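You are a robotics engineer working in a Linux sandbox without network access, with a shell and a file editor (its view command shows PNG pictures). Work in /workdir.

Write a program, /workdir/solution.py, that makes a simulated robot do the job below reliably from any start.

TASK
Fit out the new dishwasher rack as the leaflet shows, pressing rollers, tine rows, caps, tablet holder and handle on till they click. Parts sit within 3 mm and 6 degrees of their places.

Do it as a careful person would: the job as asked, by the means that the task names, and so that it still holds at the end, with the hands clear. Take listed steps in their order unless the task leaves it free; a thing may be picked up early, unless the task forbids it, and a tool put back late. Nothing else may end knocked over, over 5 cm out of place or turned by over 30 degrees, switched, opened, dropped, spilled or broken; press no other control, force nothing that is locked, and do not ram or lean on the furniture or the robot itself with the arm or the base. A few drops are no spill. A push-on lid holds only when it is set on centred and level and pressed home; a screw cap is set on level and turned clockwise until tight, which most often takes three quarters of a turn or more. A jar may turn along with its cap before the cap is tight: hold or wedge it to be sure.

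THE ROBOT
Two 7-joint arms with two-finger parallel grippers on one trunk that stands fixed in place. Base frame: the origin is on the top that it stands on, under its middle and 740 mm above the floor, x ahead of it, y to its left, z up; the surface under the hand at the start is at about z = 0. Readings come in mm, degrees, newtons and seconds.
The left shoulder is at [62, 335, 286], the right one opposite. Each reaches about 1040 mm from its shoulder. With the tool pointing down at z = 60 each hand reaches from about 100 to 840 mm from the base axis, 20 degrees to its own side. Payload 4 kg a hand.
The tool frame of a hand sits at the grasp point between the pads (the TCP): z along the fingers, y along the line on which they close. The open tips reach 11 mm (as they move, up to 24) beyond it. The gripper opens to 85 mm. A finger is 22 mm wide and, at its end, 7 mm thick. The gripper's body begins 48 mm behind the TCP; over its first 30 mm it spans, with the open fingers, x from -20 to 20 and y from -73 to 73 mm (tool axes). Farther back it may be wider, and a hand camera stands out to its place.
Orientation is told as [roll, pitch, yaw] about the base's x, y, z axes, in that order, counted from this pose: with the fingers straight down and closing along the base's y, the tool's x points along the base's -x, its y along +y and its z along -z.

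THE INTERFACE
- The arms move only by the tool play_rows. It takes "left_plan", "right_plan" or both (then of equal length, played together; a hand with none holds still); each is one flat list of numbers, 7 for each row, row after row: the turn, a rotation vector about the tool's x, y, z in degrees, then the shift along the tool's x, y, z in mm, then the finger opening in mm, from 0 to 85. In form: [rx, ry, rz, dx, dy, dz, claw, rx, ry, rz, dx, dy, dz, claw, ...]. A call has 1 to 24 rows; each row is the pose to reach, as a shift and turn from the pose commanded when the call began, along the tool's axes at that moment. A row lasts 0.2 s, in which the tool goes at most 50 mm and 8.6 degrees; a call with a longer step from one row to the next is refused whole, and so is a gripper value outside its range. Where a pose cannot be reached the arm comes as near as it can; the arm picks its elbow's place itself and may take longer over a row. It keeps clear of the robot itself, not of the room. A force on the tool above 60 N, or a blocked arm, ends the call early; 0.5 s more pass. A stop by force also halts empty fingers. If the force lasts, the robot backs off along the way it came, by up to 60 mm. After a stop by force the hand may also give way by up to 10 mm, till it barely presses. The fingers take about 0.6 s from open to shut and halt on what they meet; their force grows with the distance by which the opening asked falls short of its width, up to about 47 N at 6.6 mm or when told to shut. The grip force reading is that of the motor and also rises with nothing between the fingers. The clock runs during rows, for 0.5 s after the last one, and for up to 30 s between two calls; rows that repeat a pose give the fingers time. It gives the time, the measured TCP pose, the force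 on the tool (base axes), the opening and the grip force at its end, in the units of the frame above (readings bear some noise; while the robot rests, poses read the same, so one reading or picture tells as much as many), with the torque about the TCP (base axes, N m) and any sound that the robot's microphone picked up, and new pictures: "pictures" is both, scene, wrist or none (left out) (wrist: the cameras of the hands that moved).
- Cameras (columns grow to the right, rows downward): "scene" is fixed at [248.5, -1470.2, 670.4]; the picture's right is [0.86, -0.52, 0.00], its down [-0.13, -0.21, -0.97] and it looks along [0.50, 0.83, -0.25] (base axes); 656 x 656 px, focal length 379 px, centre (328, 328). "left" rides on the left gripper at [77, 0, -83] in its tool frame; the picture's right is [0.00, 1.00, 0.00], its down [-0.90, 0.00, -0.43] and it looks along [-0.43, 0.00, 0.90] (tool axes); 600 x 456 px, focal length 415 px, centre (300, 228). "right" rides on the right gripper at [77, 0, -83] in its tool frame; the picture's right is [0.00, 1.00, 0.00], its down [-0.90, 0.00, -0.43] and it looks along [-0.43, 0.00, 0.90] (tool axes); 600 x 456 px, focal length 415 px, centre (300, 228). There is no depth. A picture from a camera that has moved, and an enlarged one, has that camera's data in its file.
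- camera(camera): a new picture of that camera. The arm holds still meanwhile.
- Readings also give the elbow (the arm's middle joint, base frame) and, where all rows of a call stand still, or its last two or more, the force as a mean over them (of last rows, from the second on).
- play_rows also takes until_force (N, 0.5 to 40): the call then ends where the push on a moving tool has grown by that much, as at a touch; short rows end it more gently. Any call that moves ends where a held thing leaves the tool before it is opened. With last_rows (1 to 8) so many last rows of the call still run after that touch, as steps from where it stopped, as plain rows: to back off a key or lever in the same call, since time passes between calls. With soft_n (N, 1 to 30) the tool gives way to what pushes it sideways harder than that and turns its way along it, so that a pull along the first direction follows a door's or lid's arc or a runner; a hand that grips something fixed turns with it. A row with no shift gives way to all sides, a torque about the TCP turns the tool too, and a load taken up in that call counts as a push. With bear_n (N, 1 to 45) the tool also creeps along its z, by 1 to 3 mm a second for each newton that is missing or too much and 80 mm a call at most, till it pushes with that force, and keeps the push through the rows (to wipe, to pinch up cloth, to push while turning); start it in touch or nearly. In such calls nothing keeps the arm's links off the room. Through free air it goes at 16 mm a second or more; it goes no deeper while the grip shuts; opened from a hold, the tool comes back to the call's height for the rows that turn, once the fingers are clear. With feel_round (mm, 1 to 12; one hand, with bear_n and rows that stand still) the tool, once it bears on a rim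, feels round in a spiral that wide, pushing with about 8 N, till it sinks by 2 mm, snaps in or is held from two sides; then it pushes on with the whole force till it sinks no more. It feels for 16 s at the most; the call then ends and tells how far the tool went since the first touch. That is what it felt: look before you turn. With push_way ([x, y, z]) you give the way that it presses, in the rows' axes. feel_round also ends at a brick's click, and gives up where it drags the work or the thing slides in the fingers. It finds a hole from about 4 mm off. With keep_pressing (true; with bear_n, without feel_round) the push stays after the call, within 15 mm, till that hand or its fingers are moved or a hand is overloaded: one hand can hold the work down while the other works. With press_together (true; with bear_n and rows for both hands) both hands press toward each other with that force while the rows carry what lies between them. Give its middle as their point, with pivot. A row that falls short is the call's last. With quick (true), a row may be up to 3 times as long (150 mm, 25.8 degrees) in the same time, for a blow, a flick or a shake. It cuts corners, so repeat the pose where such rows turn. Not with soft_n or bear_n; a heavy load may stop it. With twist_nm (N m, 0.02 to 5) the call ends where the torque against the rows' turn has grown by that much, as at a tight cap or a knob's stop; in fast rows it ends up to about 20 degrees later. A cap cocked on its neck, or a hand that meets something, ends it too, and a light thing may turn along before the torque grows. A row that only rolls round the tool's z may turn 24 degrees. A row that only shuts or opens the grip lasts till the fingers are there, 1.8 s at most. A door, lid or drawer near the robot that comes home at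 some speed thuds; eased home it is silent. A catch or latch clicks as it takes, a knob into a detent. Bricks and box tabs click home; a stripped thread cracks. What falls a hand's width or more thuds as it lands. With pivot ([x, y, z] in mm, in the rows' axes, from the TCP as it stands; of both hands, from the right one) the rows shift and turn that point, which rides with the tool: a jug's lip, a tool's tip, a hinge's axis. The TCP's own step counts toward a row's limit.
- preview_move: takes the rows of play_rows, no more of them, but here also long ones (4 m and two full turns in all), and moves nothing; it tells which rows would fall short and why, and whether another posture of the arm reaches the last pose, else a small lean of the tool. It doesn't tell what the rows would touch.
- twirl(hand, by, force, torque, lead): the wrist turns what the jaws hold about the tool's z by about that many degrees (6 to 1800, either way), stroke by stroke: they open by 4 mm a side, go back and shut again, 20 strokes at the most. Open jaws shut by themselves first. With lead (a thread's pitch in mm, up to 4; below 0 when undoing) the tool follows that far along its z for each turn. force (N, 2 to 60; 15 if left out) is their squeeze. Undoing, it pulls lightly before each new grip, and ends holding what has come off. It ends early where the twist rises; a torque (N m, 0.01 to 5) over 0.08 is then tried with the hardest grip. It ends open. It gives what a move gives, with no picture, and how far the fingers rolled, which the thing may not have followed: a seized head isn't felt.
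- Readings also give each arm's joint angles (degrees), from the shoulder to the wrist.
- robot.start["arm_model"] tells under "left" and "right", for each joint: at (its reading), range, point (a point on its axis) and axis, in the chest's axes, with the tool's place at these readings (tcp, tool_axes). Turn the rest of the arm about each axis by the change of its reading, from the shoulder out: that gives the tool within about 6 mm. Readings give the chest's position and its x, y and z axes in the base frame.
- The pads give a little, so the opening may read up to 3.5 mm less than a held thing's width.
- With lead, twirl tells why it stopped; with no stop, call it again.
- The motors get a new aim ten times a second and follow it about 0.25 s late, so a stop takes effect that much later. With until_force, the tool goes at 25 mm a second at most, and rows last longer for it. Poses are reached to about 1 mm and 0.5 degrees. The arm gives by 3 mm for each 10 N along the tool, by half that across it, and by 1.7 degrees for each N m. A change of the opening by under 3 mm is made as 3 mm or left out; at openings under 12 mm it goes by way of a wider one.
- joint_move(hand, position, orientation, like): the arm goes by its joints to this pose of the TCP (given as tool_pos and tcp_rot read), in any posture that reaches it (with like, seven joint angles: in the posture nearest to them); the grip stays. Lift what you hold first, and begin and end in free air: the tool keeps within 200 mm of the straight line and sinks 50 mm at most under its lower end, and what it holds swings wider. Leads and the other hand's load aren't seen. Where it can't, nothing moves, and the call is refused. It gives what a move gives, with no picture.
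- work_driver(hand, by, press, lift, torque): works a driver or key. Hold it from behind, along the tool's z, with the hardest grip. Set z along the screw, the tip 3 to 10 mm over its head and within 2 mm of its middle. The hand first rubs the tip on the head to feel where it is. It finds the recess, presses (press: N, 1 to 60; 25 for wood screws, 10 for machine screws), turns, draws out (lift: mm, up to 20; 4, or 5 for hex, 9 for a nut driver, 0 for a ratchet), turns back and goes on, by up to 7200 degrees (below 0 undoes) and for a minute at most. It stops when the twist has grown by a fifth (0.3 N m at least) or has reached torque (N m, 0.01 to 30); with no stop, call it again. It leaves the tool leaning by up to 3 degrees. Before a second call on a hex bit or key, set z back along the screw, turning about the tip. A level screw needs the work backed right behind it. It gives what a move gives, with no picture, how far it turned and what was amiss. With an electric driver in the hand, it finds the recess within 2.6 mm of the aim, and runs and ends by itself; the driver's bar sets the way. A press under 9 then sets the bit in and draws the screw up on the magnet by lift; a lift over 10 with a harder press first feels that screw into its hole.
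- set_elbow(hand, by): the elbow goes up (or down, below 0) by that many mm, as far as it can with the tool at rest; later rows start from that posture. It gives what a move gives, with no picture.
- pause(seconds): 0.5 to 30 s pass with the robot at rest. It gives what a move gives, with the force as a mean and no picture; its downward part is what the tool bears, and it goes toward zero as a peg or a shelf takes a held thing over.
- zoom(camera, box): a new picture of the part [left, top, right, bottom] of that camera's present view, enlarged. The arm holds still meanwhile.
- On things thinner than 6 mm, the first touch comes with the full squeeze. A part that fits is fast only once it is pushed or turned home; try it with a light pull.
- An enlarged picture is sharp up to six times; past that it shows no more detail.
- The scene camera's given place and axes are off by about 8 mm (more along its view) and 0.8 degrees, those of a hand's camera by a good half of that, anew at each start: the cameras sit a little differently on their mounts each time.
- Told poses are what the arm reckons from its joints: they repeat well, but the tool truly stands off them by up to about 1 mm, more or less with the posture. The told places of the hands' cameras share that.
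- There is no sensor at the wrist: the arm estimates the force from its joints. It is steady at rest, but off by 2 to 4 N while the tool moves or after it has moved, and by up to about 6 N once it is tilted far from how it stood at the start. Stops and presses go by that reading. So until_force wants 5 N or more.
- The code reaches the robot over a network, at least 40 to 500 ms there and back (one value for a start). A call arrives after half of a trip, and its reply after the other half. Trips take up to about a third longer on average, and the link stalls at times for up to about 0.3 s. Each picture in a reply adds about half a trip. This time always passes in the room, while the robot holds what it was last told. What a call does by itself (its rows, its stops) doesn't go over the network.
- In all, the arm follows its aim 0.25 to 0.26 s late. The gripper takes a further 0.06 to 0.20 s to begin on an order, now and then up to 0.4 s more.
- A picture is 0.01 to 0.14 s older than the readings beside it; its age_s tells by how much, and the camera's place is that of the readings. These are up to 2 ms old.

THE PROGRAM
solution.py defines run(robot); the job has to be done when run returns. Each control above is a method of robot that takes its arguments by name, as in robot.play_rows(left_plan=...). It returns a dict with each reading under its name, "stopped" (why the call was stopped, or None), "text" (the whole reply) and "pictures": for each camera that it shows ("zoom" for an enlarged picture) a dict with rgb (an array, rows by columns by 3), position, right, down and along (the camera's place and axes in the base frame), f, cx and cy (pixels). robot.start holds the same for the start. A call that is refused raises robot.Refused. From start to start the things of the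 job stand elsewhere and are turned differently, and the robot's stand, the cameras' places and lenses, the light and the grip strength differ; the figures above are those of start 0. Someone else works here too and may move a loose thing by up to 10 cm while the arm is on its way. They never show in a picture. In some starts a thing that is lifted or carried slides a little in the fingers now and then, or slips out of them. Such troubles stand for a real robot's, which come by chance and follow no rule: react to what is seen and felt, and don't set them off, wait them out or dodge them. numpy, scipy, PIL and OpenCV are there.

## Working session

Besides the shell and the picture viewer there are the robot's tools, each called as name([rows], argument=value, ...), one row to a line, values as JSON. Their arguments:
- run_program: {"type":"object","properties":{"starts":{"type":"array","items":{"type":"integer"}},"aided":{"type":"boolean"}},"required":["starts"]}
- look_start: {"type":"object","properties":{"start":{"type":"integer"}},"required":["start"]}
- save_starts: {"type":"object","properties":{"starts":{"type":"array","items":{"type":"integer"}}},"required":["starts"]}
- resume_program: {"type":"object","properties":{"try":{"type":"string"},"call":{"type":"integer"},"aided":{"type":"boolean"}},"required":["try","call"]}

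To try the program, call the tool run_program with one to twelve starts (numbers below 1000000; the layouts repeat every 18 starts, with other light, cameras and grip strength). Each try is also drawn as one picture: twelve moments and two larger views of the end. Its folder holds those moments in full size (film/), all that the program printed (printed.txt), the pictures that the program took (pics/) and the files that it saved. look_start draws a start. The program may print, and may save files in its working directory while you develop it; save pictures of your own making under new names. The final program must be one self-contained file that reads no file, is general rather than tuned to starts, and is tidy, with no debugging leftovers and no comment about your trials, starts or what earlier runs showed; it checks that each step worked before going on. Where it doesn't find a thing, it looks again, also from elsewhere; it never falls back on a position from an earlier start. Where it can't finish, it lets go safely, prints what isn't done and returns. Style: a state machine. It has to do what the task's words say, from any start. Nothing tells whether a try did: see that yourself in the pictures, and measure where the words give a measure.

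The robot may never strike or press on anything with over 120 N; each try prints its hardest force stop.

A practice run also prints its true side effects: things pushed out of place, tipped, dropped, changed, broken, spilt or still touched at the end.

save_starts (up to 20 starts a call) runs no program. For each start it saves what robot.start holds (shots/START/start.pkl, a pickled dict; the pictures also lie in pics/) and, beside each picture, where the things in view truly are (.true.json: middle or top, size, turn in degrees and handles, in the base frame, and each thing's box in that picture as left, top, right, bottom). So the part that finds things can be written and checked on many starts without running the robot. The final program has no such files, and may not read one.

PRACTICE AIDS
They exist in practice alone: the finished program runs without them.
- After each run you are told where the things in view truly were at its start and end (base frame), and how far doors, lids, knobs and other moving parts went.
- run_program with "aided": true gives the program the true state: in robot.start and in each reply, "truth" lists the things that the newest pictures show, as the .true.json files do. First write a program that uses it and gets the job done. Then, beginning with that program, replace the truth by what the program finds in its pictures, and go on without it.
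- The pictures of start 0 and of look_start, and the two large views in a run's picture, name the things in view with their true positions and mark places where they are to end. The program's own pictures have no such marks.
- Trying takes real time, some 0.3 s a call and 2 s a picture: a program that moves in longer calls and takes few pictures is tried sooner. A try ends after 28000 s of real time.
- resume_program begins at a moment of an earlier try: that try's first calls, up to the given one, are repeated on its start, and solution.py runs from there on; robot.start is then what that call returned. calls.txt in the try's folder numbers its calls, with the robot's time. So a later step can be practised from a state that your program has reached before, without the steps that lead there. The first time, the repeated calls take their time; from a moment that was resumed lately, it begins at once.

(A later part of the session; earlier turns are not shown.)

```bash
cd /workdir && cat src/30_vision* src/35_finding*
```

```text
# ---------------------------------------------------------------- seeing

def ramp(v, low, high):
    return np.clip((v - low) / (high - low), 0, 1)


# For each colour: the ranges of log(red / green), log(green / blue) and brightness, each with soft ends.
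ANY = (-999, -998, 998, 999)
COLOURS = {
    "grey": ((-0.14, -0.07, 0.06, 0.11), (-0.25, -0.15, 0.03, 0.10), (30, 60, 998, 999)),
    "white": ((-0.13, -0.06, 0.06, 0.10), (-0.12, -0.05, 0.07, 0.13), (70, 125, 998, 999)),
    "black": ((-0.14, -0.08, 0.08, 0.13), (-0.28, -0.19, 0.07, 0.11), (-2, -1, 90, 170)),
    "red": ((0.30, 0.55, 9, 10), (-0.3, -0.15, 0.20, 0.32), ANY),
    "orange": ((0.22, 0.36, 0.95, 1.1), (0.18, 0.30, 9, 10), ANY),
    "yellow": ((-0.15, -0.03, 0.24, 0.34), (0.32, 0.48, 9, 10), ANY),
    "teal": ((-9, -8, -0.40, -0.27), (-0.2, -0.08, 0.12, 0.2), ANY),
    "blue": (ANY, (-9, -8, -0.28, -0.14), ANY),
    "green": ((-0.42, -0.32, -0.06, 0.0), (0.02, 0.08, 0.3, 0.4), ANY),
    "wood": ((0.02, 0.06, 0.32, 0.40), (0.06, 0.10, 0.42, 0.50), (60, 90, 998, 999)),
}
WOOD = np.array([172.0, 147.0, 118.0])


def likeness(rgb, colour):
    """From 0 to 1, how well each pixel suits a colour. Black may take on a tint from its surroundings."""
    red, green, blue = np.moveaxis(np.log(np.maximum(rgb, 0) + (40 if colour == "black" else 8)), -1, 0)
    suits = 1.0
    for value, (a, b, c, d) in zip((red - green, green - blue, rgb.mean(-1)), COLOURS[colour]):
        suits = suits * np.minimum(ramp(value, a, b), ramp(value, d, c))
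    return suits


def on_bench(points):
    local = (points @ BENCH_AXES)[..., :2]
    return ((local > BENCH_LOW) & (local < BENCH_HIGH)).all(-1)


def silhouette(hulls, size):
    """A picture, from 0 to 1, of convex pieces that are given by their pixels."""
    canvas = np.zeros((size[1], size[0]), np.uint8)
    for hull in np.round(np.clip(hulls, -2e4, 2e4) * 16).astype(np.int32):
        cv2.fillConvexPoly(canvas, cv2.convexHull(hull), 1, cv2.LINE_8, 4)
    return canvas.astype(np.float32)


def match_outline(evidence, stencil, blur):
    """At each place, how well the evidence fills the stencil and ends at its border: 1 is best."""
    kernel = stencil - cv2.GaussianBlur(stencil, (0, 0), blur)
    return cv2.matchTemplate(evidence, kernel / (kernel * stencil).sum(), cv2.TM_CCORR)


def hidden_from(eye, points, things):
    """Which points lie behind any of the things, each of which is a shape and its pose."""
    hidden, rays, grow = np.zeros(len(points), bool), unit(points - eye), 0.8
    for shape, place in things:
        back, middle = inverse(place), apply(place, shape.middle) - eye
        near = ~hidden & (np.linalg.norm(np.cross(rays, middle), axis=1) < shape.reach + grow)
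        if near.any():
            hidden[near] = shape.entries(apply(back, eye), apply(back, points[near]), -grow).min(0) < 1
    return hidden


def disc(radius):
    return cv2.getStructuringElement(cv2.MORPH_ELLIPSE, (2 * round(radius) + 1,) * 2)


class Camera:
    """The hand camera: its pose in the tool frame as told and as measured, its lens's scale and its colour cast."""

    def __init__(self, mount):
        self.told, self.mount = mount, mount
        self.lens, self.cast = 1.0, np.ones(3, np.float32)

    def balance(self, views):
        """Takes the colour cast from the bench's wood."""
        pixels = np.vstack([view.rgb[::4, ::4].reshape(-1, 3) for view in views])
        cast = np.median(pixels[likeness(pixels, "wood") > 0.5], 0) / WOOD
        self.cast = (cast / cast.mean()).astype(np.float32)


def picture_pose(picture):
    axes = np.column_stack([picture["right"], picture["down"], picture["along"]])
    return pose(picture["position"], Rotation.from_matrix(axes).as_matrix())


class View:
    """One picture, with the pose of the tool that it was taken from."""

    def __init__(self, picture, camera, gap):
        self.camera = camera
        self.told = self.tool = picture_pose(picture) @ inverse(camera.told)
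        self.rgb = cv2.GaussianBlur(picture["rgb"].astype(np.float32), (0, 0), 0.7)
        self.focal, self.centre = picture["f"], np.array([picture["cx"], picture["cy"]]) - 0.5
        self.size = np.array(self.rgb.shape[1::-1])
        self.fingers = [Body("fingers", finger_shape(round(gap)), np.eye(4), in_hand=True)]

    @property
    def f(self):
        return self.focal * self.camera.lens

    def eye(self):
        return self.tool @ self.camera.mount

    def place(self, body):
        return self.tool @ body.pose if body.in_hand else body.pose

    def project(self, points):
        local = apply(inverse(self.eye()), points)
        depth = np.maximum(local[..., 2], 1.0)
        return local[..., :2] / depth[..., None] * self.f + self.centre, depth

    def inside(self, pixels, border=2):
        return ((pixels > border) & (pixels < self.size - 1 - border)).all(-1)

    def rays(self, pixels):
        flat = (np.asarray(pixels, float) - self.centre) / self.f
        return np.concatenate([flat, np.ones_like(flat[..., :1])], -1) @ self.eye()[:3, :3].T

    def on_level(self, pixels, height):
        """Where the rays through these pixels meet a level plane."""
        rays, origin = self.rays(pixels), self.eye()[:3, 3]
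        return origin + rays * ((height - origin[2]) / np.minimum(rays[..., 2:], -1e-3))

    def colours(self, pixels):
        """The colours, freed of the cast, at a 2-d array of pixels."""
        found = cv2.remap(self.rgb, pixels.astype(np.float32), None, cv2.INTER_LINEAR, borderMode=cv2.BORDER_REPLICATE)
        return found / self.camera.cast

    def suits(self, colour):
        return likeness(self.rgb / self.camera.cast, colour).astype(np.float32)

    def covered(self, bodies, grow=0.0):
        """The pixels that the bodies take up, and those within so many pixels of them."""
        hulls = [self.project(apply(self.place(body), body.shape.corners)) for body in bodies]
        mask = silhouette([h for pixels, depth in hulls for h in pixels[depth.max(1) > 1]] or np.zeros((0, 1, 2)), self.size)
        return cv2.dilate(mask, disc(grow)) > 0

    def hidden(self, points, bodies):
        return hidden_from(self.eye()[:3, 3], points, [(body.shape, self.place(body)) for body in bodies])

    def shows(self, body, others):
        """The share of a body that lies in the picture with nothing before it."""
        points = apply(self.place(body), body.shape.skin[::max(1, len(body.shape.skin) // 60)])
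        others = [other for other in [*others, *self.fingers] if other is not body]
        return (self.inside(self.project(points)[0]) & ~self.hidden(points, others)).mean()

    def hollows(self, body, others):
        """For each of a body's holes that faces the camera: by what share it is darker than its rim."""
        place, found = self.place(body), []
        angles = spaced(0, 2 * math.pi, math.pi / 12)
        for centre, normal, radius in body.shape.marks:
            ring = np.column_stack([np.cos(angles), np.sin(angles)]) @ frame_along(normal)[:, :2].T
            points = apply(place, centre + np.array([0.3 * radius, 0.6 * radius, radius + 1.3])[:, None, None] * ring)
            pixels = self.project(points)[0]
            clear = self.inside(pixels) & ~self.hidden(points.reshape(-1, 3), [*others, *self.fingers]).reshape(3, -1)
            if clear.mean() > 0.6 and unit(self.eye()[:3, 3] - apply(place, centre)) @ place[:3, :3] @ normal > 0.3:
                light = np.where(clear, self.colours(pixels).sum(-1), np.nan)
                found.append(1 - np.nanmean(light[:2]) / np.nanmean(light[2]))
        return found


class Body:
    """A shape at a pose, in the base frame or in the hand. A fit holds it near its anchor, by its spread."""

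    def __init__(self, kind, shape, where, spread=None, in_hand=False):
        self.kind, self.shape, self.in_hand = kind, shape, in_hand
        self.support, self.setbacks = 0.0, 0
        self.expect(where, spread)

    def expect(self, where, spread):
        self.pose = self.anchor = where
        self.spread = None if spread is None else np.r_[spread[:3], np.radians(spread[3:])]

    def middle(self):
        return apply(self.pose, self.shape.middle)

    def skin(self):
        return apply(self.pose, self.shape.skin)

    def distance(self, points):
        return self.shape.distance(apply(inverse(self.pose), points))


class Outline:
    """The edge points of a body that a view shows, and the picture's edges on the lines across them."""

    def __init__(self, view, body, others, reach):
        self.view, self.body, shape, place = view, body, body.shape, view.place(body)
        eye = apply(inverse(place), view.eye()[:3, 3])
        local, out, rim, crease = shape.edge_points(eye)
        ray = unit(local - eye)
        shown = (rim | crease) & (np.abs((ray * shape.tangent).sum(1)) < 0.95)
        index = np.flatnonzero(shown & view.inside(view.project(apply(place, local))[0], 4))
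        entries = shape.entries(eye, local[index], 0.15)
        entries[shape.piece[index], np.arange(len(index))] = np.inf
        index = index[entries.min(0) > 1]
        index = index[~view.hidden(apply(place, local[index]), [b for b in others if b is not body])]
        self.index, self.points = index, apply(place, local[index])
        beside = local[index] + (0.6 + 0.45 * shape.radius[index] * (shape.side[index] == 0))[:, None] * out[index]
        self.outer = rim[index] & np.isinf(shape.entries(eye, beside).min(0))
        self.pixels, depth = view.project(self.points)
        self.scale = view.f / depth
        along, outward = (view.project(apply(place, local[index] + 0.1 * v[index]))[0] - self.pixels
                          for v in (shape.tangent, out))
        self.normal = unit(along[:, ::-1] * [1, -1])
        self.normal *= np.where((self.normal * outward).sum(1) < 0, -1, 1)[:, None]
        self.pull = (self.normal @ view.eye()[:3, :2].T
                     - ((self.pixels - view.centre) * self.normal).sum(1)[:, None] / view.f * view.eye()[:3, 2])
        self.pull *= self.scale[:, None]
        if len(index):
            self.search(reach)

    def search(self, reach):
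        """Finds the likeliest edges on each line: their offsets in pixels and their weights."""
        half = int(min(reach * np.median(self.scale), 90)) + 6
        line = self.pixels[:, None] + np.arange(-half, half + 1)[:, None] * self.normal[:, None]
        aside = 1.3 * self.normal[:, None, ::-1] * [1, -1]
        colour = sum(self.view.colours(line + k * aside) for k in (-1, 0, 1)) / 3
        level = np.sqrt(colour + 6)
        slope = np.zeros(colour.shape[:2])
        slope[:, 1:-1] = np.linalg.norm(level[:, 2:] - level[:, :-2], axis=2)
        own = likeness(colour, self.body.shape.colour)
        inner, beyond = np.maximum(np.roll(own, 2, 1), np.roll(own, 3, 1)), np.roll(own, -2, 1)
        fitting = np.where(self.outer[:, None], (0.15 + 0.85 * inner) * (1 - 0.65 * beyond), 0.02 + 0.5 * inner * beyond)
        before, after = np.roll(slope, 1, 1), np.roll(slope, -1, 1)
        weight = slope ** 2 / (slope ** 2 + 0.3) * fitting * (slope >= before) * (slope > after)
        weight[:, :2] = weight[:, -2:] = 0
        weight *= self.view.inside(line, 1)
        offset = np.arange(-half, half + 1) + 0.5 * (after - before) / np.maximum(2 * slope - before - after, 1e-3)
        best = np.argsort(-weight, 1)[:, :5]
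        self.offset, self.weight = np.take_along_axis(offset, best, 1), np.take_along_axis(weight, best, 1)

    def motion(self, centre, axes=np.eye(3)):
        """How far each point moves along its line for a step about this centre, along these axes."""
        return np.hstack([self.pull @ axes, np.cross(self.points - centre, self.pull) @ axes])

    def match(self, moved, width):
        """For points moved by so many pixels: the offset of the edge that each is drawn to, and how firmly."""
        width = np.maximum(width * self.scale, 0.8)
        share = self.weight * np.exp(-0.5 * ((self.offset - moved[:, None]) / width[:, None]) ** 2)
        total = share.sum(1)
        return (share * self.offset).sum(1) / (total + 1e-9), total / (total + 0.15) / np.maximum(width, 0.2 * self.scale) ** 2, total

    def backing(self, moved):
        """For each point of the outer outline, from 0 to 1, how plainly an edge lies there."""
        options = [np.minimum(self.match(moved + swell, 0.35)[2][self.outer] / 0.4, 1) for swell in (-0.5, 0, 0.5)]
        return max(options, key=np.sum)


def fit(views, bodies, others=(), reaches=(3.0, 1.2, 0.6), calibrate=False):
    """Moves the bodies till their outlines lie on the pictures' edges, and notes the support that each has.

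    Blur may swell or shrink a whole outline a little, which the fit allows for. With calibrate, the camera's
    mount and lens and the small errors of the arm at each view are found along with the bodies.
    """
    camera = views[0].camera
    mount, size = 6 * len(bodies), 6 * len(bodies) + (7 + 6 * len(views) if calibrate else 0)
    for reach in reaches:
        lines = []
        for v, view in enumerate(views):
            for b, body in enumerate(bodies):
                line = Outline(view, body, [*bodies, *others, *view.fingers], reach)
                if len(line.index) < 6:
                    continue
                rows, eye = np.zeros((len(line.index), size)), view.eye()
                axes = view.tool[:3, :3] if body.in_hand else np.eye(3)
                rows[:, 6 * b:6 * b + 6] = line.motion(view.place(body)[:3, 3], axes)
                if calibrate:
                    rows[:, mount:mount + 6] = -line.motion(eye[:3, 3], view.tool[:3, :3])
                    rows[:, mount + 6 * v + 6:mount + 6 * v + 12] = -line.motion(view.tool[:3, 3])
                    rows[:, -1] = ((line.pixels - view.centre) * line.normal).sum(1)
                lines.append((line, rows))
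        priors = [(difference(body.anchor, body.pose), body.spread) for body in bodies]
        if calibrate:
            priors.append((difference(camera.told, camera.mount), MOUNT_SPREAD))
            priors += [(difference(view.told, view.tool), ARM_SPREAD) for view in views]
            priors.append(([1 - camera.lens], [LENS_SPREAD]))
        home, firmness = np.concatenate([p[0] for p in priors]), np.concatenate([p[1] for p in priors]) ** -2.0
        step = np.zeros(size)
        for width in reach * np.array([0.6, 0.6, 0.45, 0.45, 0.3, 0.3, 0.2, 0.2]):
            normal, right = np.diag(firmness), firmness * home
            for line, rows in lines:
                target, firm, _ = line.match(rows @ step, width)
                firm = firm * min(1.0, 120 / len(firm))
                swell = firm * line.outer / math.sqrt((firm * line.outer).sum() + SWELL_SPREAD ** -2)
                normal = normal + rows.T @ (rows * firm[:, None]) - np.outer(swell @ rows, swell @ rows)
                right = right + rows.T @ (firm * target) - (swell @ rows) * (swell @ target)
            step = np.linalg.solve(normal, right)
        for b, body in enumerate(bodies):
            body.pose = nudged(body.pose, step[6 * b:6 * b + 6])
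            found = [line.backing(rows @ step) for line, rows in lines if line.body is body]
            found = np.concatenate(found + [np.zeros(3)])
            body.support, body.seen = float(found.mean()), len(found) - 3
        if calibrate:
            camera.mount, camera.lens = nudged(camera.mount, step[mount:mount + 6]), camera.lens + step[-1]
            for v, view in enumerate(views):
                view.tool = nudged(view.tool, step[mount + 6 * v + 6:mount + 6 * v + 12])


LENS_SPREAD, SWELL_SPREAD = 0.01, 0.4
MOUNT_SPREAD = np.r_[4.0, 4.0, 7.0, np.radians([0.6, 0.6, 0.6])]
ARM_SPREAD = np.r_[0.4, 0.4, 0.4, np.radians([0.06, 0.06, 0.06])]


# ---------------------------------------------------------------- finding the large things

MAP_CELL = 2.5
STANDING = np.array([20, 20, 0.4, 0.15, 0.15, 8])


def standing(where):
    """The nearest pose that stands flat on the bench."""
    return pose(where[:3, 3] * [1, 1, 0], turn(Z, heading(where[:3, 0])))


def bench_map(views, colour, height):
    """How well each spot of the bench, as the views show it at this height, suits a colour."""
    ticks = [np.arange(low - 250, high + 250, MAP_CELL) for low, high in zip(BENCH_LOW, BENCH_HIGH)]
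    spots = np.stack([*np.meshgrid(*ticks), np.full((len(ticks[1]), len(ticks[0])), height)], -1) @ BENCH_AXES.T
    total, count = 0.0, 0.3
    for view in views:
        pixels = view.project(spots)[0].astype(np.float32)
        clear = (~view.covered(view.fingers, 4)).astype(np.float32)
        total = total + cv2.remap(view.suits(colour) * clear, pixels, None, cv2.INTER_LINEAR)
        count = count + cv2.remap(clear, pixels, None, cv2.INTER_LINEAR)
    return (total / count).astype(np.float32), spots


def likely_places(views, colour, height, footprint, yaws, blur, most):
    """The poses on the bench at which a footprint, given as convex pieces, matches the views best."""
    evidence, spots = bench_map(views, colour, height)
    half = int((np.linalg.norm(footprint[..., :2], axis=-1).max() + 3 * blur) / MAP_CELL)
    evidence = cv2.copyMakeBorder(evidence, *[half] * 4, cv2.BORDER_CONSTANT)
    peaks = []
    for yaw in yaws:
        stencil = silhouette((footprint @ turn(Z, yaw).T)[..., :2] / MAP_CELL + half, (2 * half + 1,) * 2)
        score = match_outline(evidence, stencil, blur / MAP_CELL) * on_bench(spots)
        for _ in range(2):
            _, best, _, (column, row) = cv2.minMaxLoc(score)
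            peaks.append((best, pose(spots[row, column] * [1, 1, 0], BENCH_AXES @ turn(Z, yaw))))
            cv2.circle(score, (column, row), half, 0, -1)
    places = []
    for _, where in sorted(peaks, key=lambda peak: -peak[0]):
        if len(places) < most and all(apart(where, other) > (80, 0) or apart(where, other)[1] > 30 for other in places):
            places.append(where)
    return places


def fitted(name, shape, places, views, others=(), reaches=(10, 4, 1.5)):
    """A body at each of these places after a fit, the best supported first."""
    bodies = [Body(name, shape, where, STANDING) for where in places]
    for body in bodies:
        fit(views, [body], others, reaches)
    return sorted(bodies, key=lambda body: -body.support)


def find_rack(views, others=()):
    low = RACK.corners[RACK.corners[..., 2].max(1) < 21]
    places = likely_places(views, "grey", 8.0, low, range(0, 360, 4), 9.0, 4)
    return fitted("rack", RACK, places, views, others, (6, 3, 1.5))[0]


def find_trays(views):
    places = likely_places(views, "green", 10.0, TRAY.corners, range(-90, 90, 3), 15.0, 4)
    trays = []
    for tray in fitted("tray", TRAY, places, views):
        if tray.support > 0.5 and all(apart(tray.pose, other.pose)[0] > 200 for other in trays):
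            trays.append(tray)
    return trays


def find_leaflet(views):
    places = likely_places(views, "white", 15.0, LEAFLET.corners * [1.05, 1, 1], range(-30, 31, 3), 20.0, 2)
    return fitted("leaflet", LEAFLET, places, views, (), (30, 12, 4))[0]
```

```bash
cd /workdir && cat src/38_kinds* src/40_scene* src/50_arm*
```

```text
# ---------------------------------------------------------------- the parts

UPRIGHT, UPSIDE_DOWN = np.eye(3), turn(X, 180)
Y_UP, X_UP = turn(X, 90), turn(Y, -90)
LEAST_PLAY = 2.0


class Hold:
    """A way to take a part: the line on which the pads close, the width there, and the patch that they can touch.

    The patch is a box round the middle; a side of zero makes it a line, as on a cylinder.
    """

    def __init__(self, axis, width, middle, patch, cost=0.0):
        self.axis, self.width, self.middle, self.cost = unit(axis), width, np.array(middle, float), cost
        ticks = [spaced(-size / 2, size / 2, 1.0) for size in patch]
        self.patch = self.middle + np.stack(np.meshgrid(*ticks), -1).reshape(-1, 3)
        self.is_line = np.count_nonzero(patch) == 1
        self.gap = int(min(round(width + 2 * LEAST_PLAY), OPEN))

    def grips(self, shape):
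        """The tool's poses, in the part's frame, that hold it well, and their costs."""
        across = frame_along(self.axis)[:, 0]
        far = np.linalg.norm(self.patch - self.middle, axis=1).max()
        tip, step = finger_tip(self.width - 2), max(1.5, far / 8)
        tools = []
        for angle in np.arange(0, 360, 7.5):
            z = turn(self.axis, angle) @ across
            axes = np.column_stack([np.cross(self.axis, z), self.axis, z])
            tools += [pose(self.middle + axes @ (aside, 0, depth - tip), axes)
                      for depth in np.arange(16, -far, -step) for aside in (-8, -5, -2.5, 0, 2.5, 5, 8)]
        tools = np.array(tools)
        patch = (self.patch - tools[:, None, :3, 3]) @ tools[:, :3, :3]
        held = (np.abs(patch[..., 0]) < PAD_WIDTH / 2 - 0.5) & (patch[..., 2] < tip - 0.5) & (patch[..., 2] > tip - PAD_LENGTH)
        span = held.sum(1) if self.is_line else np.sqrt(held.sum(1))
        centre = (patch * held[..., None]).sum(1) / np.maximum(held.sum(1), 1)[:, None]
        middle = ((self.middle - tools[:, None, :3, 3]) @ tools[:, :3, :3])[:, 0]
        cost = (self.cost + 0.35 * np.maximum(12 - span, 0) + 0.06 * np.abs(centre[:, 0])
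                + 0.04 * np.abs(middle[:, 0]) + 0.3 * np.maximum(centre[:, 2] - tip + 5, 0))
        tools, cost = tools[span >= 4.5], cost[span >= 4.5]
        points = np.vstack([finger_points(self.gap)[0], PALM_POINTS])
        points = points[points[:, 2] > -55]
        inner = (np.abs(points[:, 1]) < self.gap / 2 + 0.1) & (points[:, 2] > finger_tip(self.gap) - PAD_LENGTH - 0.1)
        room = np.zeros((len(tools), 2))
        for k in range(0, len(tools), 100):
            distance = shape.room(placed(tools[k:k + 100], points), 2.0)
            room[k:k + 100] = np.column_stack([distance[:, inner].min(1), distance[:, ~inner].min(1)])
        fits = (room[:, 0] > (self.gap - self.width) / 2 - 0.4) & (room[:, 1] > -0.1)
        tools, cost = tools[fits], (cost + 0.6 * (2 - room[:, 1]))[fits]
        return np.vstack([tools, tools @ pose(rotation=turn(Z, 180))]), np.tile(cost, 2)


class Kind:
    """A kind of part: its shape, the ways in which it rests and is held, and its seats in the rack's frame.

    Its rests are listed by how many quarter turns they are from upright. Its seat begins to guide it
    at the height lead above home.
    """

    def __init__(self, name, shape, rests, holds, seats, lead, clicks=True, is_round=False):
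        self.name, self.shape, self.holds = name, shape, holds
        self.lead, self.clicks, self.is_round = lead, clicks, is_round
        self.rests = [pose((0, 0, -(shape.skin @ r[2]).min()), r) for r in rests]
        self.seats = [pose(seat) for seat in seats]
        self.spins = np.array([pose(rotation=turn(Z, a)) for a in range(0, 360, 15 if is_round else 180)])
        self.area = min(silhouette(apply(rest, shape.corners)[..., :2] + 100, (200, 200)).sum() for rest in self.rests)

    def grips(self):
        """All its grips: the tool's poses, the costs, and the number of each one's hold."""
        found = [hold.grips(self.shape) for hold in self.holds]
        return (*(np.concatenate(column) for column in zip(*found)),
                np.concatenate([np.full(len(f[0]), k) for k, f in enumerate(found)]))

    def same_turn(self, a, b):
        """The angle between two of its poses, less what its symmetry allows."""
        if self.is_round:
            return angle_between(a[:3, 2], b[:3, 2])
        return min(apart(a @ spin, b)[1] for spin in self.spins)

    def resting(self, rest, yaw, spot):
        """Its pose at rest, with its middle above a spot on a level surface."""
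        where = pose(rotation=turn(Z, yaw)) @ rest
        return shifted(where, spot - apply(where, self.shape.middle) * [1, 1, 0])

    def nearest_rest(self, where):
        """The number of the rest that a pose comes nearest to, and that pose levelled to it."""
        options = []
        for number, rest in enumerate(self.rests):
            for spin in self.spins:
                up = where[:3, :3] @ spin[:3, :3] @ rest[2, :3]
                options.append((angle_between(up, Z), number, turn_onto(up, Z) @ where[:3, :3] @ spin[:3, :3]))
        _, number, rotation = min(options, key=lambda option: option[0])
        return number, pose(apply(where, self.shape.middle) - rotation @ self.shape.middle, rotation)

    def yaws(self, rest, step):
        """The turns about the vertical that look different in this way of resting."""
        if abs(rest[2, 2]) < 0.9:
            return np.arange(0, 360, step)
        return [0] if self.is_round else np.arange(0, 180, step)


ROLLER = Kind(
    "roller clip", roller_shape(), [UPRIGHT, X_UP, UPSIDE_DOWN],
    [Hold(X, 17, (0, 0, 20), (0, 0, 22)), Hold(Y, 68, (0, 0, 12), (12, 0, 0)), Hold(Y, 17, (0, 0, 27), (0, 0, 8), 1)]
    + [Hold(turn(X, angle) @ Z, 24, (0, 22, 12), (12, 0, 0), 1) for angle in (-30, 0, 30)],
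    [np.subtract(peg, 7 * Z) for peg in ROLLER_PEGS], 10)
ROW = Kind(
    "tine row", row_shape(), [UPRIGHT, Y_UP],
    [Hold(Y, 12, (0, 0, 25), (24, 0, 18)), Hold(X, 26, (0, 0, 25), (0, 10, 18), 1),
     Hold(X, 56.5, (0, 0, 30), (0, 0, 30), 1), Hold(Z, 35.5, (0, 0, 17.75), (24, 10, 0))],
    ROW_PLACES, 9)
CAP = Kind(
    "prong cap", cap_shape(), [UPRIGHT, Y_UP, UPSIDE_DOWN],
    [Hold(X, 14, (0, 0, 9), (0, 0, 16)), Hold(Z, 19, (0, 0, 9.5), (9, 9, 0))],
    [np.subtract(top, 12 * Z) for top in PRONG_TOPS], 12, is_round=True)
CUP = Kind(
    "tablet holder", cup_shape(), [UPRIGHT, Y_UP, UPSIDE_DOWN],
    [Hold(X, 38, (0, 0, 14), (0, 0, 26)), Hold(Z, 28, (0, 0, 14), (26, 26, 0), 1)],
    [CUP_PEG], 8, is_round=True)
BASKET = Kind(
    "cutlery holder", basket_shape(), [UPRIGHT, Y_UP, X_UP],
    [Hold(X, 56, (0, 0, 44), (0, 30, 34)), Hold(X, 56, (0, 34, 31), (0, 24, 30), 2), Hold(Z, 62, (18, 0, 31), (20, 30, 0), 2)],
    [POCKET], 8, clicks=False)
DIVIDER = Kind(
    "cutlery divider", divider_shape(), [UPRIGHT, X_UP @ turn(Z, 27.3), X_UP @ turn(Z, -27.3)],
    [Hold(turn(Z, angle) @ X, 16, (0, 0, 69), (0, 0, 22)) for angle in (0, 63, 90, 117)],
    [np.add(POCKET, 3 * Z)], 59, clicks=False)
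HANDLE = Kind(
    "handle", handle_shape(), [UPRIGHT, Y_UP, UPSIDE_DOWN],
    [Hold(Y, 12, (0, 0, 10), (24, 0, 18)), Hold(X, 85, (0, 0, 10), (0, 0, 19), 3), Hold(Z, 20, (0, 0, 10), (24, 10, 0))],
    [HANDLE_PLACE], 9)
LEAFLET_ORDER = [ROLLER, ROW, CAP, CUP, BASKET, DIVIDER, HANDLE]


# ---------------------------------------------------------------- keeping track of the parts

LOOSE = np.array([6, 6, 3, 8, 8, 10])
AT_REST = np.array([3, 3, 0.2, 0.1, 0.1, 5])
NUDGED = np.array([3, 3, 0.15, 0.05, 0.05, 1.5])
SURE = 0.42


class Scene:
    """What is known of the bench: the large things, the loose parts and the parts that are fitted."""

    def __init__(self, rack, trays, leaflet):
        self.rack, self.trays = rack, trays
        self.tall = [Body("robot", ROBOT_FEET, np.eye(4))] + ([leaflet] if leaflet else [])
        self.loose, self.fitted = [], []

    def bodies(self, without=()):
        return [b for b in (self.rack, *self.trays, *self.tall, *self.loose, *self.fitted) if b not in without]

    def floor(self, spot):
        """The height of the surface on which something at this spot would rest."""
        if (np.abs(apply(inverse(self.rack.pose), spot)[:2]) < (126, 100)).all():
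            return 9.0
        inside = [(np.abs(apply(inverse(tray.pose), spot)[:2]) < TRAY_SIZE / 2).all() for tray in self.trays]
        return TRAY_FLOOR if any(inside) else 0.0

    def near(self, spot, reach):
        """The bodies that may hide something at this spot."""
        return [b for b in self.bodies(self.trays) if norm(b.middle() - spot) < b.shape.reach + reach + 80]

    def refit(self, part, views, reaches, without=None):
        others = [other for other in self.near(part.middle(), part.shape.reach) if other is not without]
        views = [view for view in views if view.inside(view.project(part.middle())[0], -60)]
        part.support = part.seen = 0
        if views:
            fit(views, [part], others, reaches)

    def guesses(self, kind, view, evidence, box):
        """The resting poses whose silhouettes match the evidence within a box of the picture best."""
        shape, centre = kind.shape, box[:2] + (box[2:] - 1) / 2
        spot = view.on_level(centre, shape.middle[2] * 0.7)
        cell = max(shape.reach / 45, 0.6) * view.f / view.project(spot)[1]
        half = int(1.15 * shape.reach / max(shape.reach / 45, 0.6)) + 9
        size = np.ceil(box[2:] / cell / 2).astype(int) + half
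        warp = np.column_stack([np.eye(2) / cell, size - centre / cell])
        patch = cv2.warpAffine(cv2.GaussianBlur(evidence, (0, 0), 0.4 * cell), warp, tuple(2 * size + 1))
        peaks = []
        for rest in kind.rests:
            for yaw in kind.yaws(rest, 7.5 if shape.reach > 40 else 12):
                where = kind.resting(rest, yaw, spot * [1, 1, 0])
                middle = apply(where, shape.middle)
                hulls = view.project(apply(where, shape.corners))[0] - view.project(middle)[0]
                stencil = silhouette(hulls / cell + half, (2 * half + 1,) * 2)
                _, best, _, at = cv2.minMaxLoc(match_outline(patch, stencil, 3.0))
                pixel = centre + (np.array(at) + half - size) * cell
                floor = self.floor(view.on_level(pixel, middle[2]))
                peaks.append((best, shifted(where, view.on_level(pixel, middle[2] + floor) - middle)))
        peaks.sort(key=lambda peak: -peak[0])
        chosen = []
        for score, where in peaks:
            alike = any(kind.same_turn(where, other) < 20 and apart(where, other)[0] < shape.reach / 2 for other in chosen)
            if len(chosen) < 4 and not alike and score > max(0.25, 0.75 * peaks[0][0]):
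                chosen.append(where)
        return chosen

    def guesses_round(self, part, views):
        """Resting poses for whatever of a part's colour the views show about its place."""
        poses = []
        for view in views:
            alike = [other for other in self.loose + self.fitted if other.kind is part.kind]
            evidence = np.where(view.covered(alike + view.fingers, 2), np.float32(0.25), view.suits(part.shape.colour))
            pixel, depth = view.project(part.middle())
            half = 8 * view.f / depth
            poses += self.guesses(part.kind, view, evidence, np.r_[pixel - half, 2 * half, 2 * half])[:2]
        return poses

    def discover(self, kind, views):
        """Adds the parts of a kind that the views show and that are not known yet."""
        for view in views:
            suits = view.suits(kind.shape.colour)
            rows, columns = np.mgrid[:view.size[1], :view.size[0]]
            spots = view.on_level(np.dstack([columns, rows]), 10.0)
            pixel_area = (view.project(spots)[1] / view.f) ** 2
            known = [b for b in self.loose + self.fitted if b.kind is kind] + self.tall + view.fingers
            known += [self.rack] if kind is ROW else []
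            blind = view.covered(known, 1.5 + view.f / 300) | ~on_bench(spots)
            tried = np.zeros_like(blind)
            for _ in range(14):
                solid = ((suits > 0.5) & ~blind & ~tried).astype(np.uint8)
                count, labels, boxes, _ = cv2.connectedComponentsWithStats(cv2.morphologyEx(solid, cv2.MORPH_CLOSE, np.ones((3, 3))))
                areas = np.bincount(labels.ravel(), pixel_area.ravel(), count) / kind.area
                areas[0] = 0
                areas[areas > 12] = 0
                if areas.max() < 0.3:
                    break
                blob = int(areas.argmax())
                evidence = np.where(blind, np.float32(0.25), suits)
                best = self.identify(kind, self.guesses(kind, view, evidence, boxes[blob, :4]), views)
                if best and best.support > SURE and not self.overlaps(best):
                    self.loose.append(best)
                    blind |= view.covered([best], 1.5 + view.f / 300)
                else:
                    tried |= labels == blob

    def identify(self, kind, poses, views):
        """The part, fitted from one of these poses or turned end for end, that suits the views best."""
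        def tried(where):
            part = Body(kind, kind.shape, where, LOOSE)
            self.refit(part, views, (5, 2.5, 1.2))
            hollows = [h for view in views for h in view.hollows(part, self.near(part.middle(), 0))]
            return part.support + (np.clip(np.mean(hollows) - 0.08, -0.15, 0.2) if hollows else 0), part

        options = [tried(where) for where in poses]
        if not options:
            return None
        best = max(options, key=lambda option: option[0])
        flipped = best[1].pose @ pose(2 * kind.shape.middle[2] * Z, UPSIDE_DOWN)
        return max(best, tried(flipped), key=lambda option: option[0])[1]

    def level(self, part, views):
        """Refines a part's pose, and takes it to be at rest on the floor if the views bear that out."""
        part.expect(part.pose, LOOSE)
        self.refit(part, views, (1.2, 0.6))
        level = part.kind.nearest_rest(part.pose)[1]
        sink = apply(level, part.shape.skin)[:, 2].min() - self.floor(part.middle())
        if part.kind.same_turn(level, part.pose) < 10 and abs(sink) < 2.5:
            rested = Body(part.kind, part.shape, shifted(level, -sink * Z), AT_REST)
            self.refit(rested, views, (1.2, 0.6), part)
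            if rested.support > part.support - 0.04:
                part.pose, part.support = rested.pose, rested.support

    def overlaps(self, part):
        others = [other for other in self.near(part.middle(), 0) if other is not part]
        return any((other.distance(part.skin()) < -1.5).mean() > 0.1 for other in others)

    def missing(self, kind):
        return len(kind.seats) - sum(part.kind is kind for part in self.loose + self.fitted)

    def update(self, views):
        """Refits the loose parts that the views show, forgets those that are gone, and looks for any that are missing."""
        for part in list(self.loose):
            showing = [view for view in views if view.shows(part, self.near(part.middle(), 0)) > 0.7]
            if showing:
                part.expect(part.pose, LOOSE)
                self.refit(part, showing, (3, 1.2))
                if part.support < SURE or self.overlaps(part):
                    self.loose.remove(part)
        for kind in LEAFLET_ORDER:
            if self.missing(kind) > 0:
                self.discover(kind, views)

    def follow_rack(self, views, others=(), reaches=(4, 1.5, 0.6)):
        """Refits the rack, with the fitted parts on it, and tells whether it was found near its last place."""
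        before = self.rack.pose
        self.rack.expect(standing(before), NUDGED)
        fit(views, [self.rack], [*self.tall, *self.loose, *self.fitted, *others], reaches)
        found = self.rack.support > SURE
        self.move_rack(self.rack.pose if found else before)
        return found

    def move_rack(self, where):
        self.rack.pose = where
        for part in self.fitted:
            part.pose = where @ part.seat


# ---------------------------------------------------------------- the arm

SHOULDER = np.array([60.0, 330.0, 285.7])
UPPER_ARM, FOREARM, HAND = 420.8, 314.4, 309.5
POINTING_DOWN = np.diag([-1.0, 1.0, -1.0])
FLANGE = np.diag([-1.0, -1.0, 1.0])


def tool_at(joints):
    """The left tool's pose at these joint angles."""
    upper = turn(Z, -joints[0]) @ turn(Y, joints[1])
    fore = upper @ turn(Z, joints[2]) @ turn(Y, joints[3])
    hand = fore @ turn(Z, joints[4]) @ turn(Y, joints[5]) @ turn(Z, joints[6])
    return pose(SHOULDER + UPPER_ARM * upper[:, 2] + FOREARM * fore[:, 2] + HAND * hand[:, 2], hand @ FLANGE)


def postures(tools):
    """For each of the tool's poses: the joint angles with the elbow up, and how far they are from any limit."""
    wrist = tools[:, :3, 3] - HAND * tools[:, :3, 2] - SHOULDER
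    span, azimuth = np.linalg.norm(wrist, axis=1), np.arctan2(wrist[:, 1], wrist[:, 0])
    elbow = np.arccos(np.clip((span ** 2 - UPPER_ARM ** 2 - FOREARM ** 2) / (2 * UPPER_ARM * FOREARM), -1, 1))
    lean = (np.arctan2(np.hypot(wrist[:, 0], wrist[:, 1]), wrist[:, 2])
            - np.arctan2(FOREARM * np.sin(elbow), UPPER_ARM + FOREARM * np.cos(elbow)))
    fore = Rotation.from_euler("ZY", np.column_stack([azimuth, lean + elbow])).as_matrix()
    hand = fore.transpose(0, 2, 1) @ tools[:, :3, :3] @ FLANGE
    sign = np.where(hand[:, 0, 2] < -0.1 * np.abs(hand[:, 1, 2]), -1, 1)
    joints = np.degrees(np.column_stack([
        -azimuth, lean, 0 * lean, elbow, np.arctan2(sign * hand[:, 1, 2], sign * hand[:, 0, 2]),
        sign * np.arccos(np.clip(hand[:, 2, 2], -1, 1)), np.arctan2(sign * hand[:, 2, 1], -sign * hand[:, 2, 0])]))
    ease = np.min([729 - span, (span - 262) / 2, 111 - np.abs(joints[:, 5]), 162 - np.abs(joints[:, 6]),
                   100 - np.abs(joints[:, 0])], axis=0)
    return joints, ease


def steps_between(start, end, step):
    distance, angle = apart(end, start)
    n = max(1, math.ceil(max(distance / step, angle / min(8.0, step / 3))))
    return [nudged(start, difference(end, start) * (k + 1) / n) for k in range(n)]


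class Arm:
    """An arm's readings and moves. Each move is reckoned from where the tool is measured to be."""

    def __init__(self, robot, side):
        self.robot, self.side, self.gap = robot, side, OPEN
        self.read(robot.start)

    def read(self, reply):
        angles = Rotation.from_euler("xyz", reply[self.side + "_tcp_rot"], degrees=True)
        self.tool = pose(reply[self.side + "_tool_pos"], angles.as_matrix() @ POINTING_DOWN)
        self.force = np.array(reply[self.side + "_wrist_force"], float)
        self.joints = np.array(reply[self.side + "_joint angles"], float)
        self.width, self.stopped = reply[self.side + "_finger_gap"], reply.get("stopped")
        self.heard, self.reply = str(reply.get("heard") or ""), reply

    def play(self, poses, **options):
        back, rows = inverse(self.tool), []
        for step in (back @ p for p in poses):
            rows += [*np.degrees(turn_vector(step[:3, :3])), *step[:3, 3], self.gap]
        self.read(self.robot.play_rows(**{self.side + "_plan": [float(v) for v in rows]}, **options))

    def move(self, *targets, step=45.0, **options):
        """Goes through the targets in straight lines, and tells whether it came to the last."""
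        while True:
            rows = [(k, p) for k, target in enumerate(targets)
                    for p in steps_between(targets[k - 1] if k else self.tool, target, step)]
            rows.append(rows[-1])
            self.play([p for _, p in rows[:24]], **options)
            distance, angle = apart(self.tool, rows[:24][-1][1])
            if self.stopped or distance > 8 or angle > 3:
                return False
            if len(rows) <= 25:
                return True
            targets = targets[rows[24][0]:]

    def settle(self, target, within=0.3):
        """Takes out what a move has left of the way to the target."""
        for _ in range(3):
            distance, angle = apart(self.tool, target)
            if distance < within and angle < within:
                break
            self.move(target, step=10.0)

    def shift(self, by, **options):
        return self.move(shifted(self.tool, by), **options)

    def grip(self, gap):
        self.gap = float(np.clip(gap, 0, OPEN))
        self.play([self.tool])
```

```bash
cd /workdir && cat src/60_planning* src/70_hand*
```

```text
# ---------------------------------------------------------------- planning a part's way

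MOST_TILT, MOST_SLANT, ROOMY = 62.0, 26.0, 6.0
ENTRY, HOVER = 25.0, 60.0
DETOUR, WORST = 5.0, 35.0


class Terrain:
    """The heights of the things round a spot, each widened by a margin.

    What lies under a thing counts as taken, so a pose that has room can be reached from straight above.
    """

    def __init__(self, bodies, centre, radius, cell, margin=0.0):
        self.corner, self.cell = np.array([centre[0] - radius, centre[1] - radius, 0], np.float32), cell
        heights = np.zeros((round(2 * radius / cell),) * 2, np.float32)
        hulls = np.vstack([apply(body.pose, body.shape.blocks) for body in bodies])
        for hull in hulls[np.argsort(hulls[..., 2].max(1))]:
            corners = np.round((hull - self.corner)[:, 1::-1] / cell * 16).astype(np.int32)
            cv2.fillConvexPoly(heights, cv2.convexHull(corners), float(hull[:, 2].max()), cv2.LINE_8, 4)
        self.heights = cv2.dilate(heights, disc(margin / cell))

    def look_up(self, grid, points):
        index = ((points - self.corner) / self.cell + 0.5).astype(np.int32)
        return grid[tuple(np.clip(index[..., k], 0, n - 1) for k, n in enumerate(grid.shape))]

    def above(self, points):
        return points[..., 2] - self.look_up(self.heights, points)

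    def beside(self, level):
        """For each cell, the distance to the nearest thing that rises above a level and above the trays' floors."""
        free = (self.heights <= max(level, TRAY_FLOOR + 1)).astype(np.uint8)
        return cv2.distanceTransform(free, cv2.DIST_L2, cv2.DIST_MASK_PRECISE) * self.cell

    def distances(self):
        squares, layers = [], []
        for level in np.arange(0, min(self.heights.max(), 150) + ROOMY + 2, self.cell):
            squares = [np.minimum(self.beside(level), ROOMY) ** 2, *squares[:int(ROOMY / self.cell)]]
            layers.append(np.sqrt(np.min([s + (k * self.cell) ** 2 for k, s in enumerate(squares)], 0)).astype(np.float16))
        return np.stack(layers, -1)

    def room(self, points):
        return self.look_up(self.distances, points)


def bench_terrain(bodies, margin):
    return Terrain(bodies, BENCH_AXES @ (650, 0, 0), 750, 4.0, margin)


def way_out(tool):
    """The direction in which the open fingers leave a part: upward, along the pads."""
    return unit(Z - tool[2, 1] * tool[:3, 1])


class Site:
    """The surroundings of a spot, and the room that the hand has there."""

    def __init__(self, bodies, spot):
        self.fine, self.coarse = Terrain(bodies, spot, 140, 1.0), bench_terrain(bodies, 10)

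    def finger_room(self, tools, gap, count=None):
        points, slack = finger_points(gap)
        return (self.fine.room(placed(tools, points[:count])) - slack[:count]).min(1)

    def tightness(self, tools, hold):
        """The cost of what the arm and the hand lack in room at these poses; infinite where they don't fit."""
        tips = finger_points(round(hold.width - 2))[0][:40]
        tests = [
            (lambda t: self.fine.above(placed(t, tips)).min(1), 1.0, 2.5, 1.0),
            (lambda t: np.minimum(postures(t)[1], postures(pose(HOVER * Z) @ t)[1]), 3.0, 20.0, 0.08),
            (lambda t: self.finger_room(t, hold.gap, 120), 0.9, 0.9, 0.0),
            (lambda t: self.coarse.above(placed(t, PALM_POINTS)).min(1), 4.0, 14.0, 0.12),
            (lambda t: self.finger_room(t, hold.gap), 0.9, 4.5, 0.8)]
        cost, left = np.zeros(len(tools)), np.arange(len(tools))
        for measure, least, ample, weight in tests:
            if len(left):
                found = np.concatenate([measure(tools[left[k:k + 500]]) for k in range(0, len(left), 500)])
                cost[left] += np.where(found < least, np.inf, weight * np.maximum(ample - found, 0))
                left = left[found >= least]
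        return cost

    def opening(self, where, grip, hold, shape):
        """The opening that leaves the fingers most play on their way in and out, or None if none is free."""
        tool = where @ grip
        offsets = [k * way_out(tool) for k in (0, 3, 6, 10, 15, 20, ENTRY)]
        tools = np.array([shifted(tool, by) for by in offsets + [offsets[-1] + k * Z for k in (10, 20, 30)]])
        options = []
        for gap in {min(hold.gap + extra, int(OPEN)) for extra in range(0, 13, 2)}:
            own = shape.room(placed(inverse(where) @ tools, finger_points(gap)[0]), ROOMY).min()
            options.append((min(own + 0.6, self.finger_room(tools, gap).min()), -gap))
        room, gap = max(options)
        return -gap if room > 0.45 else None


class Station:
    """The poses at a site in any of which a part may be taken up or set down, and what a grip costs there."""

    def __init__(self, site, poses, tilt_cost=0.8, extra=0.0):
        self.site, self.poses, self.tilt_cost = site, np.array(poses), tilt_cost
        self.extra = (np.zeros(len(poses)) + extra).astype(np.float32)

    def leanings(self, grips):
        """For each pose and grip, the cost of the tool's tilt and of the slant of the line on which it closes."""
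        up = self.poses[:, 2, :3].astype(np.float32)
        tilt = np.degrees(np.arccos(np.clip(-up @ grips[:, :3, 2].T.astype(np.float32), -1, 1)))
        slant = np.degrees(np.arcsin(np.clip(np.abs(up @ grips[:, :3, 1].T.astype(np.float32)), 0, 1)))
        cost = self.tilt_cost * (tilt / 45) ** 2 + 0.12 * slant + self.extra[:, None]
        return np.where((tilt < MOST_TILT) & (slant < MOST_SLANT), cost, np.inf)

    def costs(self, grips, hold, budget):
        """For each grip of a hold, its least cost here within its budget, and the number of the pose that has it."""
        cost = self.leanings(grips)
        cost[cost > budget] = np.inf
        i, j = np.nonzero(np.isfinite(cost))
        cost[i, j] += self.site.tightness(self.poses[i] @ grips[j], hold)
        return cost.min(0), cost.argmin(0)


class Plan:
    """How a part gets from where it is to its next place: the grip, and the pose and the opening at both ends."""

    def __init__(self, cost, hold, grip, start, end, gaps):
        self.cost, self.hold, self.grip, self.start, self.end = cost, hold, grip, start, end
        (self.start_gap, self.end_gap), self.is_seating = gaps, False


def best_plan(kind, start, end, worst, shunned=()):
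    """The cheapest plan from one station to another, or None; grips near those that are shunned cost more."""
    grips, own, holds = kind.grips
    own = own + sum(2.0 * (np.abs(grips - grip)[:, :3] < [0.2, 0.2, 0.2, 3]).all((1, 2)) for grip in shunned)
    least = np.zeros((2, len(grips)))
    for k in range(0, len(grips), 2000):
        least[:, k:k + 2000] = [station.leanings(grips[k:k + 2000]).min(0) for station in (start, end)]
    bound = own + least.sum(0)
    order, best = np.argsort(bound), None
    for k in range(0, np.isfinite(bound).sum(), 120):
        batch = order[k:k + 120][bound[order[k:k + 120]] < worst - 0.3]
        options = []
        for number in set(holds[batch]):
            chosen = batch[holds[batch] == number]
            taking, first = start.costs(grips[chosen], kind.holds[number], worst - own[chosen] - least[1, chosen])
            setting, last = end.costs(grips[chosen], kind.holds[number], worst - own[chosen] - taking)
            options += zip(own[chosen] + taking + setting, chosen, first, last)
        for cost, index, first, last in sorted(options)[:8]:
            if cost < worst:
                hold, grip, poses = kind.holds[holds[index]], grips[index], (start.poses[first], end.poses[last])
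                gaps = [station.site.opening(where, grip, hold, kind.shape) for station, where in zip((start, end), poses)]
                if all(gaps):
                    best, worst = Plan(cost, hold, grip, *poses, gaps), cost
    return best


def free_spots(scene, part, most):
    """Spots with room round them where a part can be set down, within easy reach and far from each other."""
    terrain = bench_terrain(scene.bodies([part]), 0)
    cells = np.argwhere(np.ones_like(terrain.heights, bool)[::3, ::3]) * 3
    spots = terrain.corner + np.column_stack([cells * terrain.cell, terrain.heights[tuple(cells.T)]])
    on_map = (spots @ BENCH_AXES)[:, :2]
    edge = np.minimum(on_map - BENCH_LOW, BENCH_HIGH - 200 * X[:2] - on_map).min(1)
    low, high, tall = (terrain.look_up(terrain.beside(level), spots) - part.shape.reach for level in (0, 12, 100))
    span = np.linalg.norm(spots[:, :2] - SHOULDER[:2], axis=1)
    score = (np.minimum(low, 25) + 0.5 * np.minimum(high, 90) + 0.3 * np.minimum(tall, 220) + 0.5 * np.minimum(edge, 130)
             - 0.2 * np.maximum(np.abs(span - 490) - 60, 0) - 0.02 * np.linalg.norm(spots - part.middle(), axis=1)
             + 15 * (spots[:, 2] > 0))
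    score[(low < 10) | (edge < part.shape.reach + 40)] = -np.inf
    chosen = []
    while len(chosen) < most and np.isfinite(score.max()):
        chosen.append(spots[score.argmax()])
        score[np.linalg.norm(spots - chosen[-1], axis=1) < 110] = -np.inf
    return chosen


def resting_station(site, kind, rest, spot, yaws, extras=0.0):
    """A station with a part at rest on a spot at any of the yaws, each of which may cost something extra."""
    spins = kind.spins if abs(rest[2, 2]) < 0.9 else [np.eye(4)]
    poses = [kind.resting(rest, yaw, spot) @ spin for yaw in yaws for spin in spins]
    return Station(site, poses, extra=np.repeat(np.zeros(len(yaws)) + extras, len(spins)))


def plan_rest(kind, start, home, site, spot, number, worst, shunned):
    """A plan to set a part down in one of its rests, turned so that it can be taken on from there."""
    rest, yaws = kind.rests[number], range(0, 360, 45 if number else 15)
    plan = best_plan(kind, start, resting_station(site, kind, rest, spot, yaws), worst, shunned)
    if not plan or number == 0:
        return plan
    onward = [home, resting_station(site, kind, kind.rests[number - 1], spot, range(0, 360, 30), DETOUR)]
    extras = []
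    for yaw in yaws:
        stop = resting_station(site, kind, rest, spot, [yaw])
        plans = [best_plan(kind, stop, station, 15.0) for station in onward]
        extras.append(min([p.cost for p in plans if p], default=np.inf))
    return best_plan(kind, start, resting_station(site, kind, rest, spot, yaws, extras), worst, shunned)


def plan_move(scene, part, seat, shunned=(), ignored=()):
    """The next move of a part: to its seat if that is easy, else to a free spot from where it will be easier."""
    kind, bodies = part.kind, scene.bodies([part, *ignored])
    start = Station(Site(bodies, part.middle()), part.pose @ kind.spins)
    home = Station(Site(bodies, seat[:3, 3]), seat @ kind.spins, tilt_cost=1.5)
    best = best_plan(kind, start, home, WORST, shunned)
    if best:
        best.is_seating = True
    sites = [(spot, Site(bodies, spot)) for spot in free_spots(scene, part, 3)]
    for number in range(kind.nearest_rest(part.pose)[0] + 1):
        for spot, site in sites:
            budget = (best.cost if best else WORST) - DETOUR
            plan = budget > 2 and plan_rest(kind, start, home, site, spot, number, budget, shunned)
            if plan:
                best, plan.cost = plan, plan.cost + DETOUR
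    return best


# ---------------------------------------------------------------- moving about and looking

CLEARANCE = 20.0
TOUCH = 7.0


class Stuck(Exception):
    """The job cannot go on."""


class Hand(Arm):
    """The left arm with its camera. It keeps clear of what the scene knows, and may hold a part."""

    def __init__(self, robot):
        super().__init__(robot, "left")
        self.camera = Camera(inverse(self.tool) @ picture_pose(robot.start["pictures"]["left"]))
        self.scene = self.held = None

    def picture(self):
        return View(self.robot.camera(camera="left")["pictures"]["left"], self.camera, self.width)

    def clearance(self, tools, margin):
        """How high above everything within a margin the hand and its load are at these poses."""
        points = [PALM_POINTS[::2], finger_shape(round(self.width)).corners[:, ::4].reshape(-1, 3)]
        if self.held:
            points.append(apply(self.held.pose, self.held.shape.corners[:, ::2]).reshape(-1, 3))
        points = placed(tools, np.vstack(points).astype(np.float32))
        if not self.scene:
            return points[..., 2].min(1) - LEAFLET_SIZE[1]
        return bench_terrain(self.scene.bodies(), margin).above(points).min(1)

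    def above(self, tool, least=0.0):
        """The pose straight above a pose, by at least so much, from which the hand can travel."""
        return shifted(tool, max(least, CLEARANCE - self.clearance(tool[None], CLEARANCE)[0]) * Z)

    def travel(self, target):
        """Goes to a pose as the joints would, raised wherever that is needed to clear things."""
        start, end = self.joints, postures(target[None])[0][0]
        between = [tool_at(start + (end - start) * share) for share in spaced(0, 1, 1.5 / max(np.abs(end - start).max(), 1.5))]
        tools = np.array([self.tool, *between, target])
        lifts = maximum_filter1d(np.maximum(CLEARANCE - self.clearance(tools, CLEARANCE), 0), 5)
        path = [self.tool]
        for tool, following in itertools.pairwise([*map(shifted, tools, lifts[:, None] * Z), target]):
            distance, angle = apart(following, path[-1])
            if distance > 42 or angle > 7.5 or abs(following[2, 3] - tool[2, 3]) > 12 or tool[2, 3] - path[-1][2, 3] > 12:
                path.append(tool)
        if not self.move(*path[1:], target):
            self.swing(target, end)

    def swing(self, target, joints):
        """Reaches a pose by a joint move high above the bench, when rows fail to."""
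        self.move(self.above(self.tool, 60))
        high = self.above(target, 60)
        angles = Rotation.from_matrix(high[:3, :3] @ POINTING_DOWN).as_euler("xyz", degrees=True)
        self.read(self.robot.joint_move(
            hand="left", position=high[:3, 3].tolist(), orientation=angles.tolist(), like=joints.tolist()))
        self.move(target, step=20.0)

    def creep(self, *targets, step=5.0, force=TOUCH):
        """Moves slowly, and stops at a touch; tells whether it got through untouched."""
        return self.move(*targets, step=step, until_force=force)

    def look(self, spot, toward, distance, down=None, part=None):
        """A picture of a spot from about this direction and distance; down is where its lower edge should lie."""
        ways = [unit(toward)] + [turn(Z, a) @ turn(Y, tilt) @ -Z for tilt in range(10, 60, 12) for a in range(0, 360, 30)]
        eyes, costs = [], []
        for way in ways:
            cost = angle_between(way, toward)
            if part:
                things = [(b.shape, b.pose) for b in self.scene.near(spot, 0) if b is not part]
                cost += 100 * hidden_from(spot - distance * way, part.skin()[::7], things).mean()
            for roll in range(0, 360, 15):
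                axes = frame_along(way) @ turn(Z, roll)
                for farther in (0, 40, 90):
                    eyes.append(pose(spot - (distance + farther) * way, axes))
                    costs.append(cost + 0.25 * farther + (0 if down is None else 0.4 * angle_between(axes[:, 1], down)))
        tools = np.array(eyes) @ inverse(self.camera.mount)
        joints, ease = postures(tools)
        costs = np.array(costs) + 0.06 * np.abs(joints - self.joints).max(1) + 0.5 * np.maximum(15 - ease, 0) + 1000 * (ease < 3)
        order = np.argsort(costs)[:800]
        lack = np.maximum(CLEARANCE - self.clearance(tools[order], CLEARANCE), 0)
        best = (costs[order] + 5 * lack).argmin()
        self.travel(shifted(tools[order[best]], lack[best] * Z))
        return self.picture()
```

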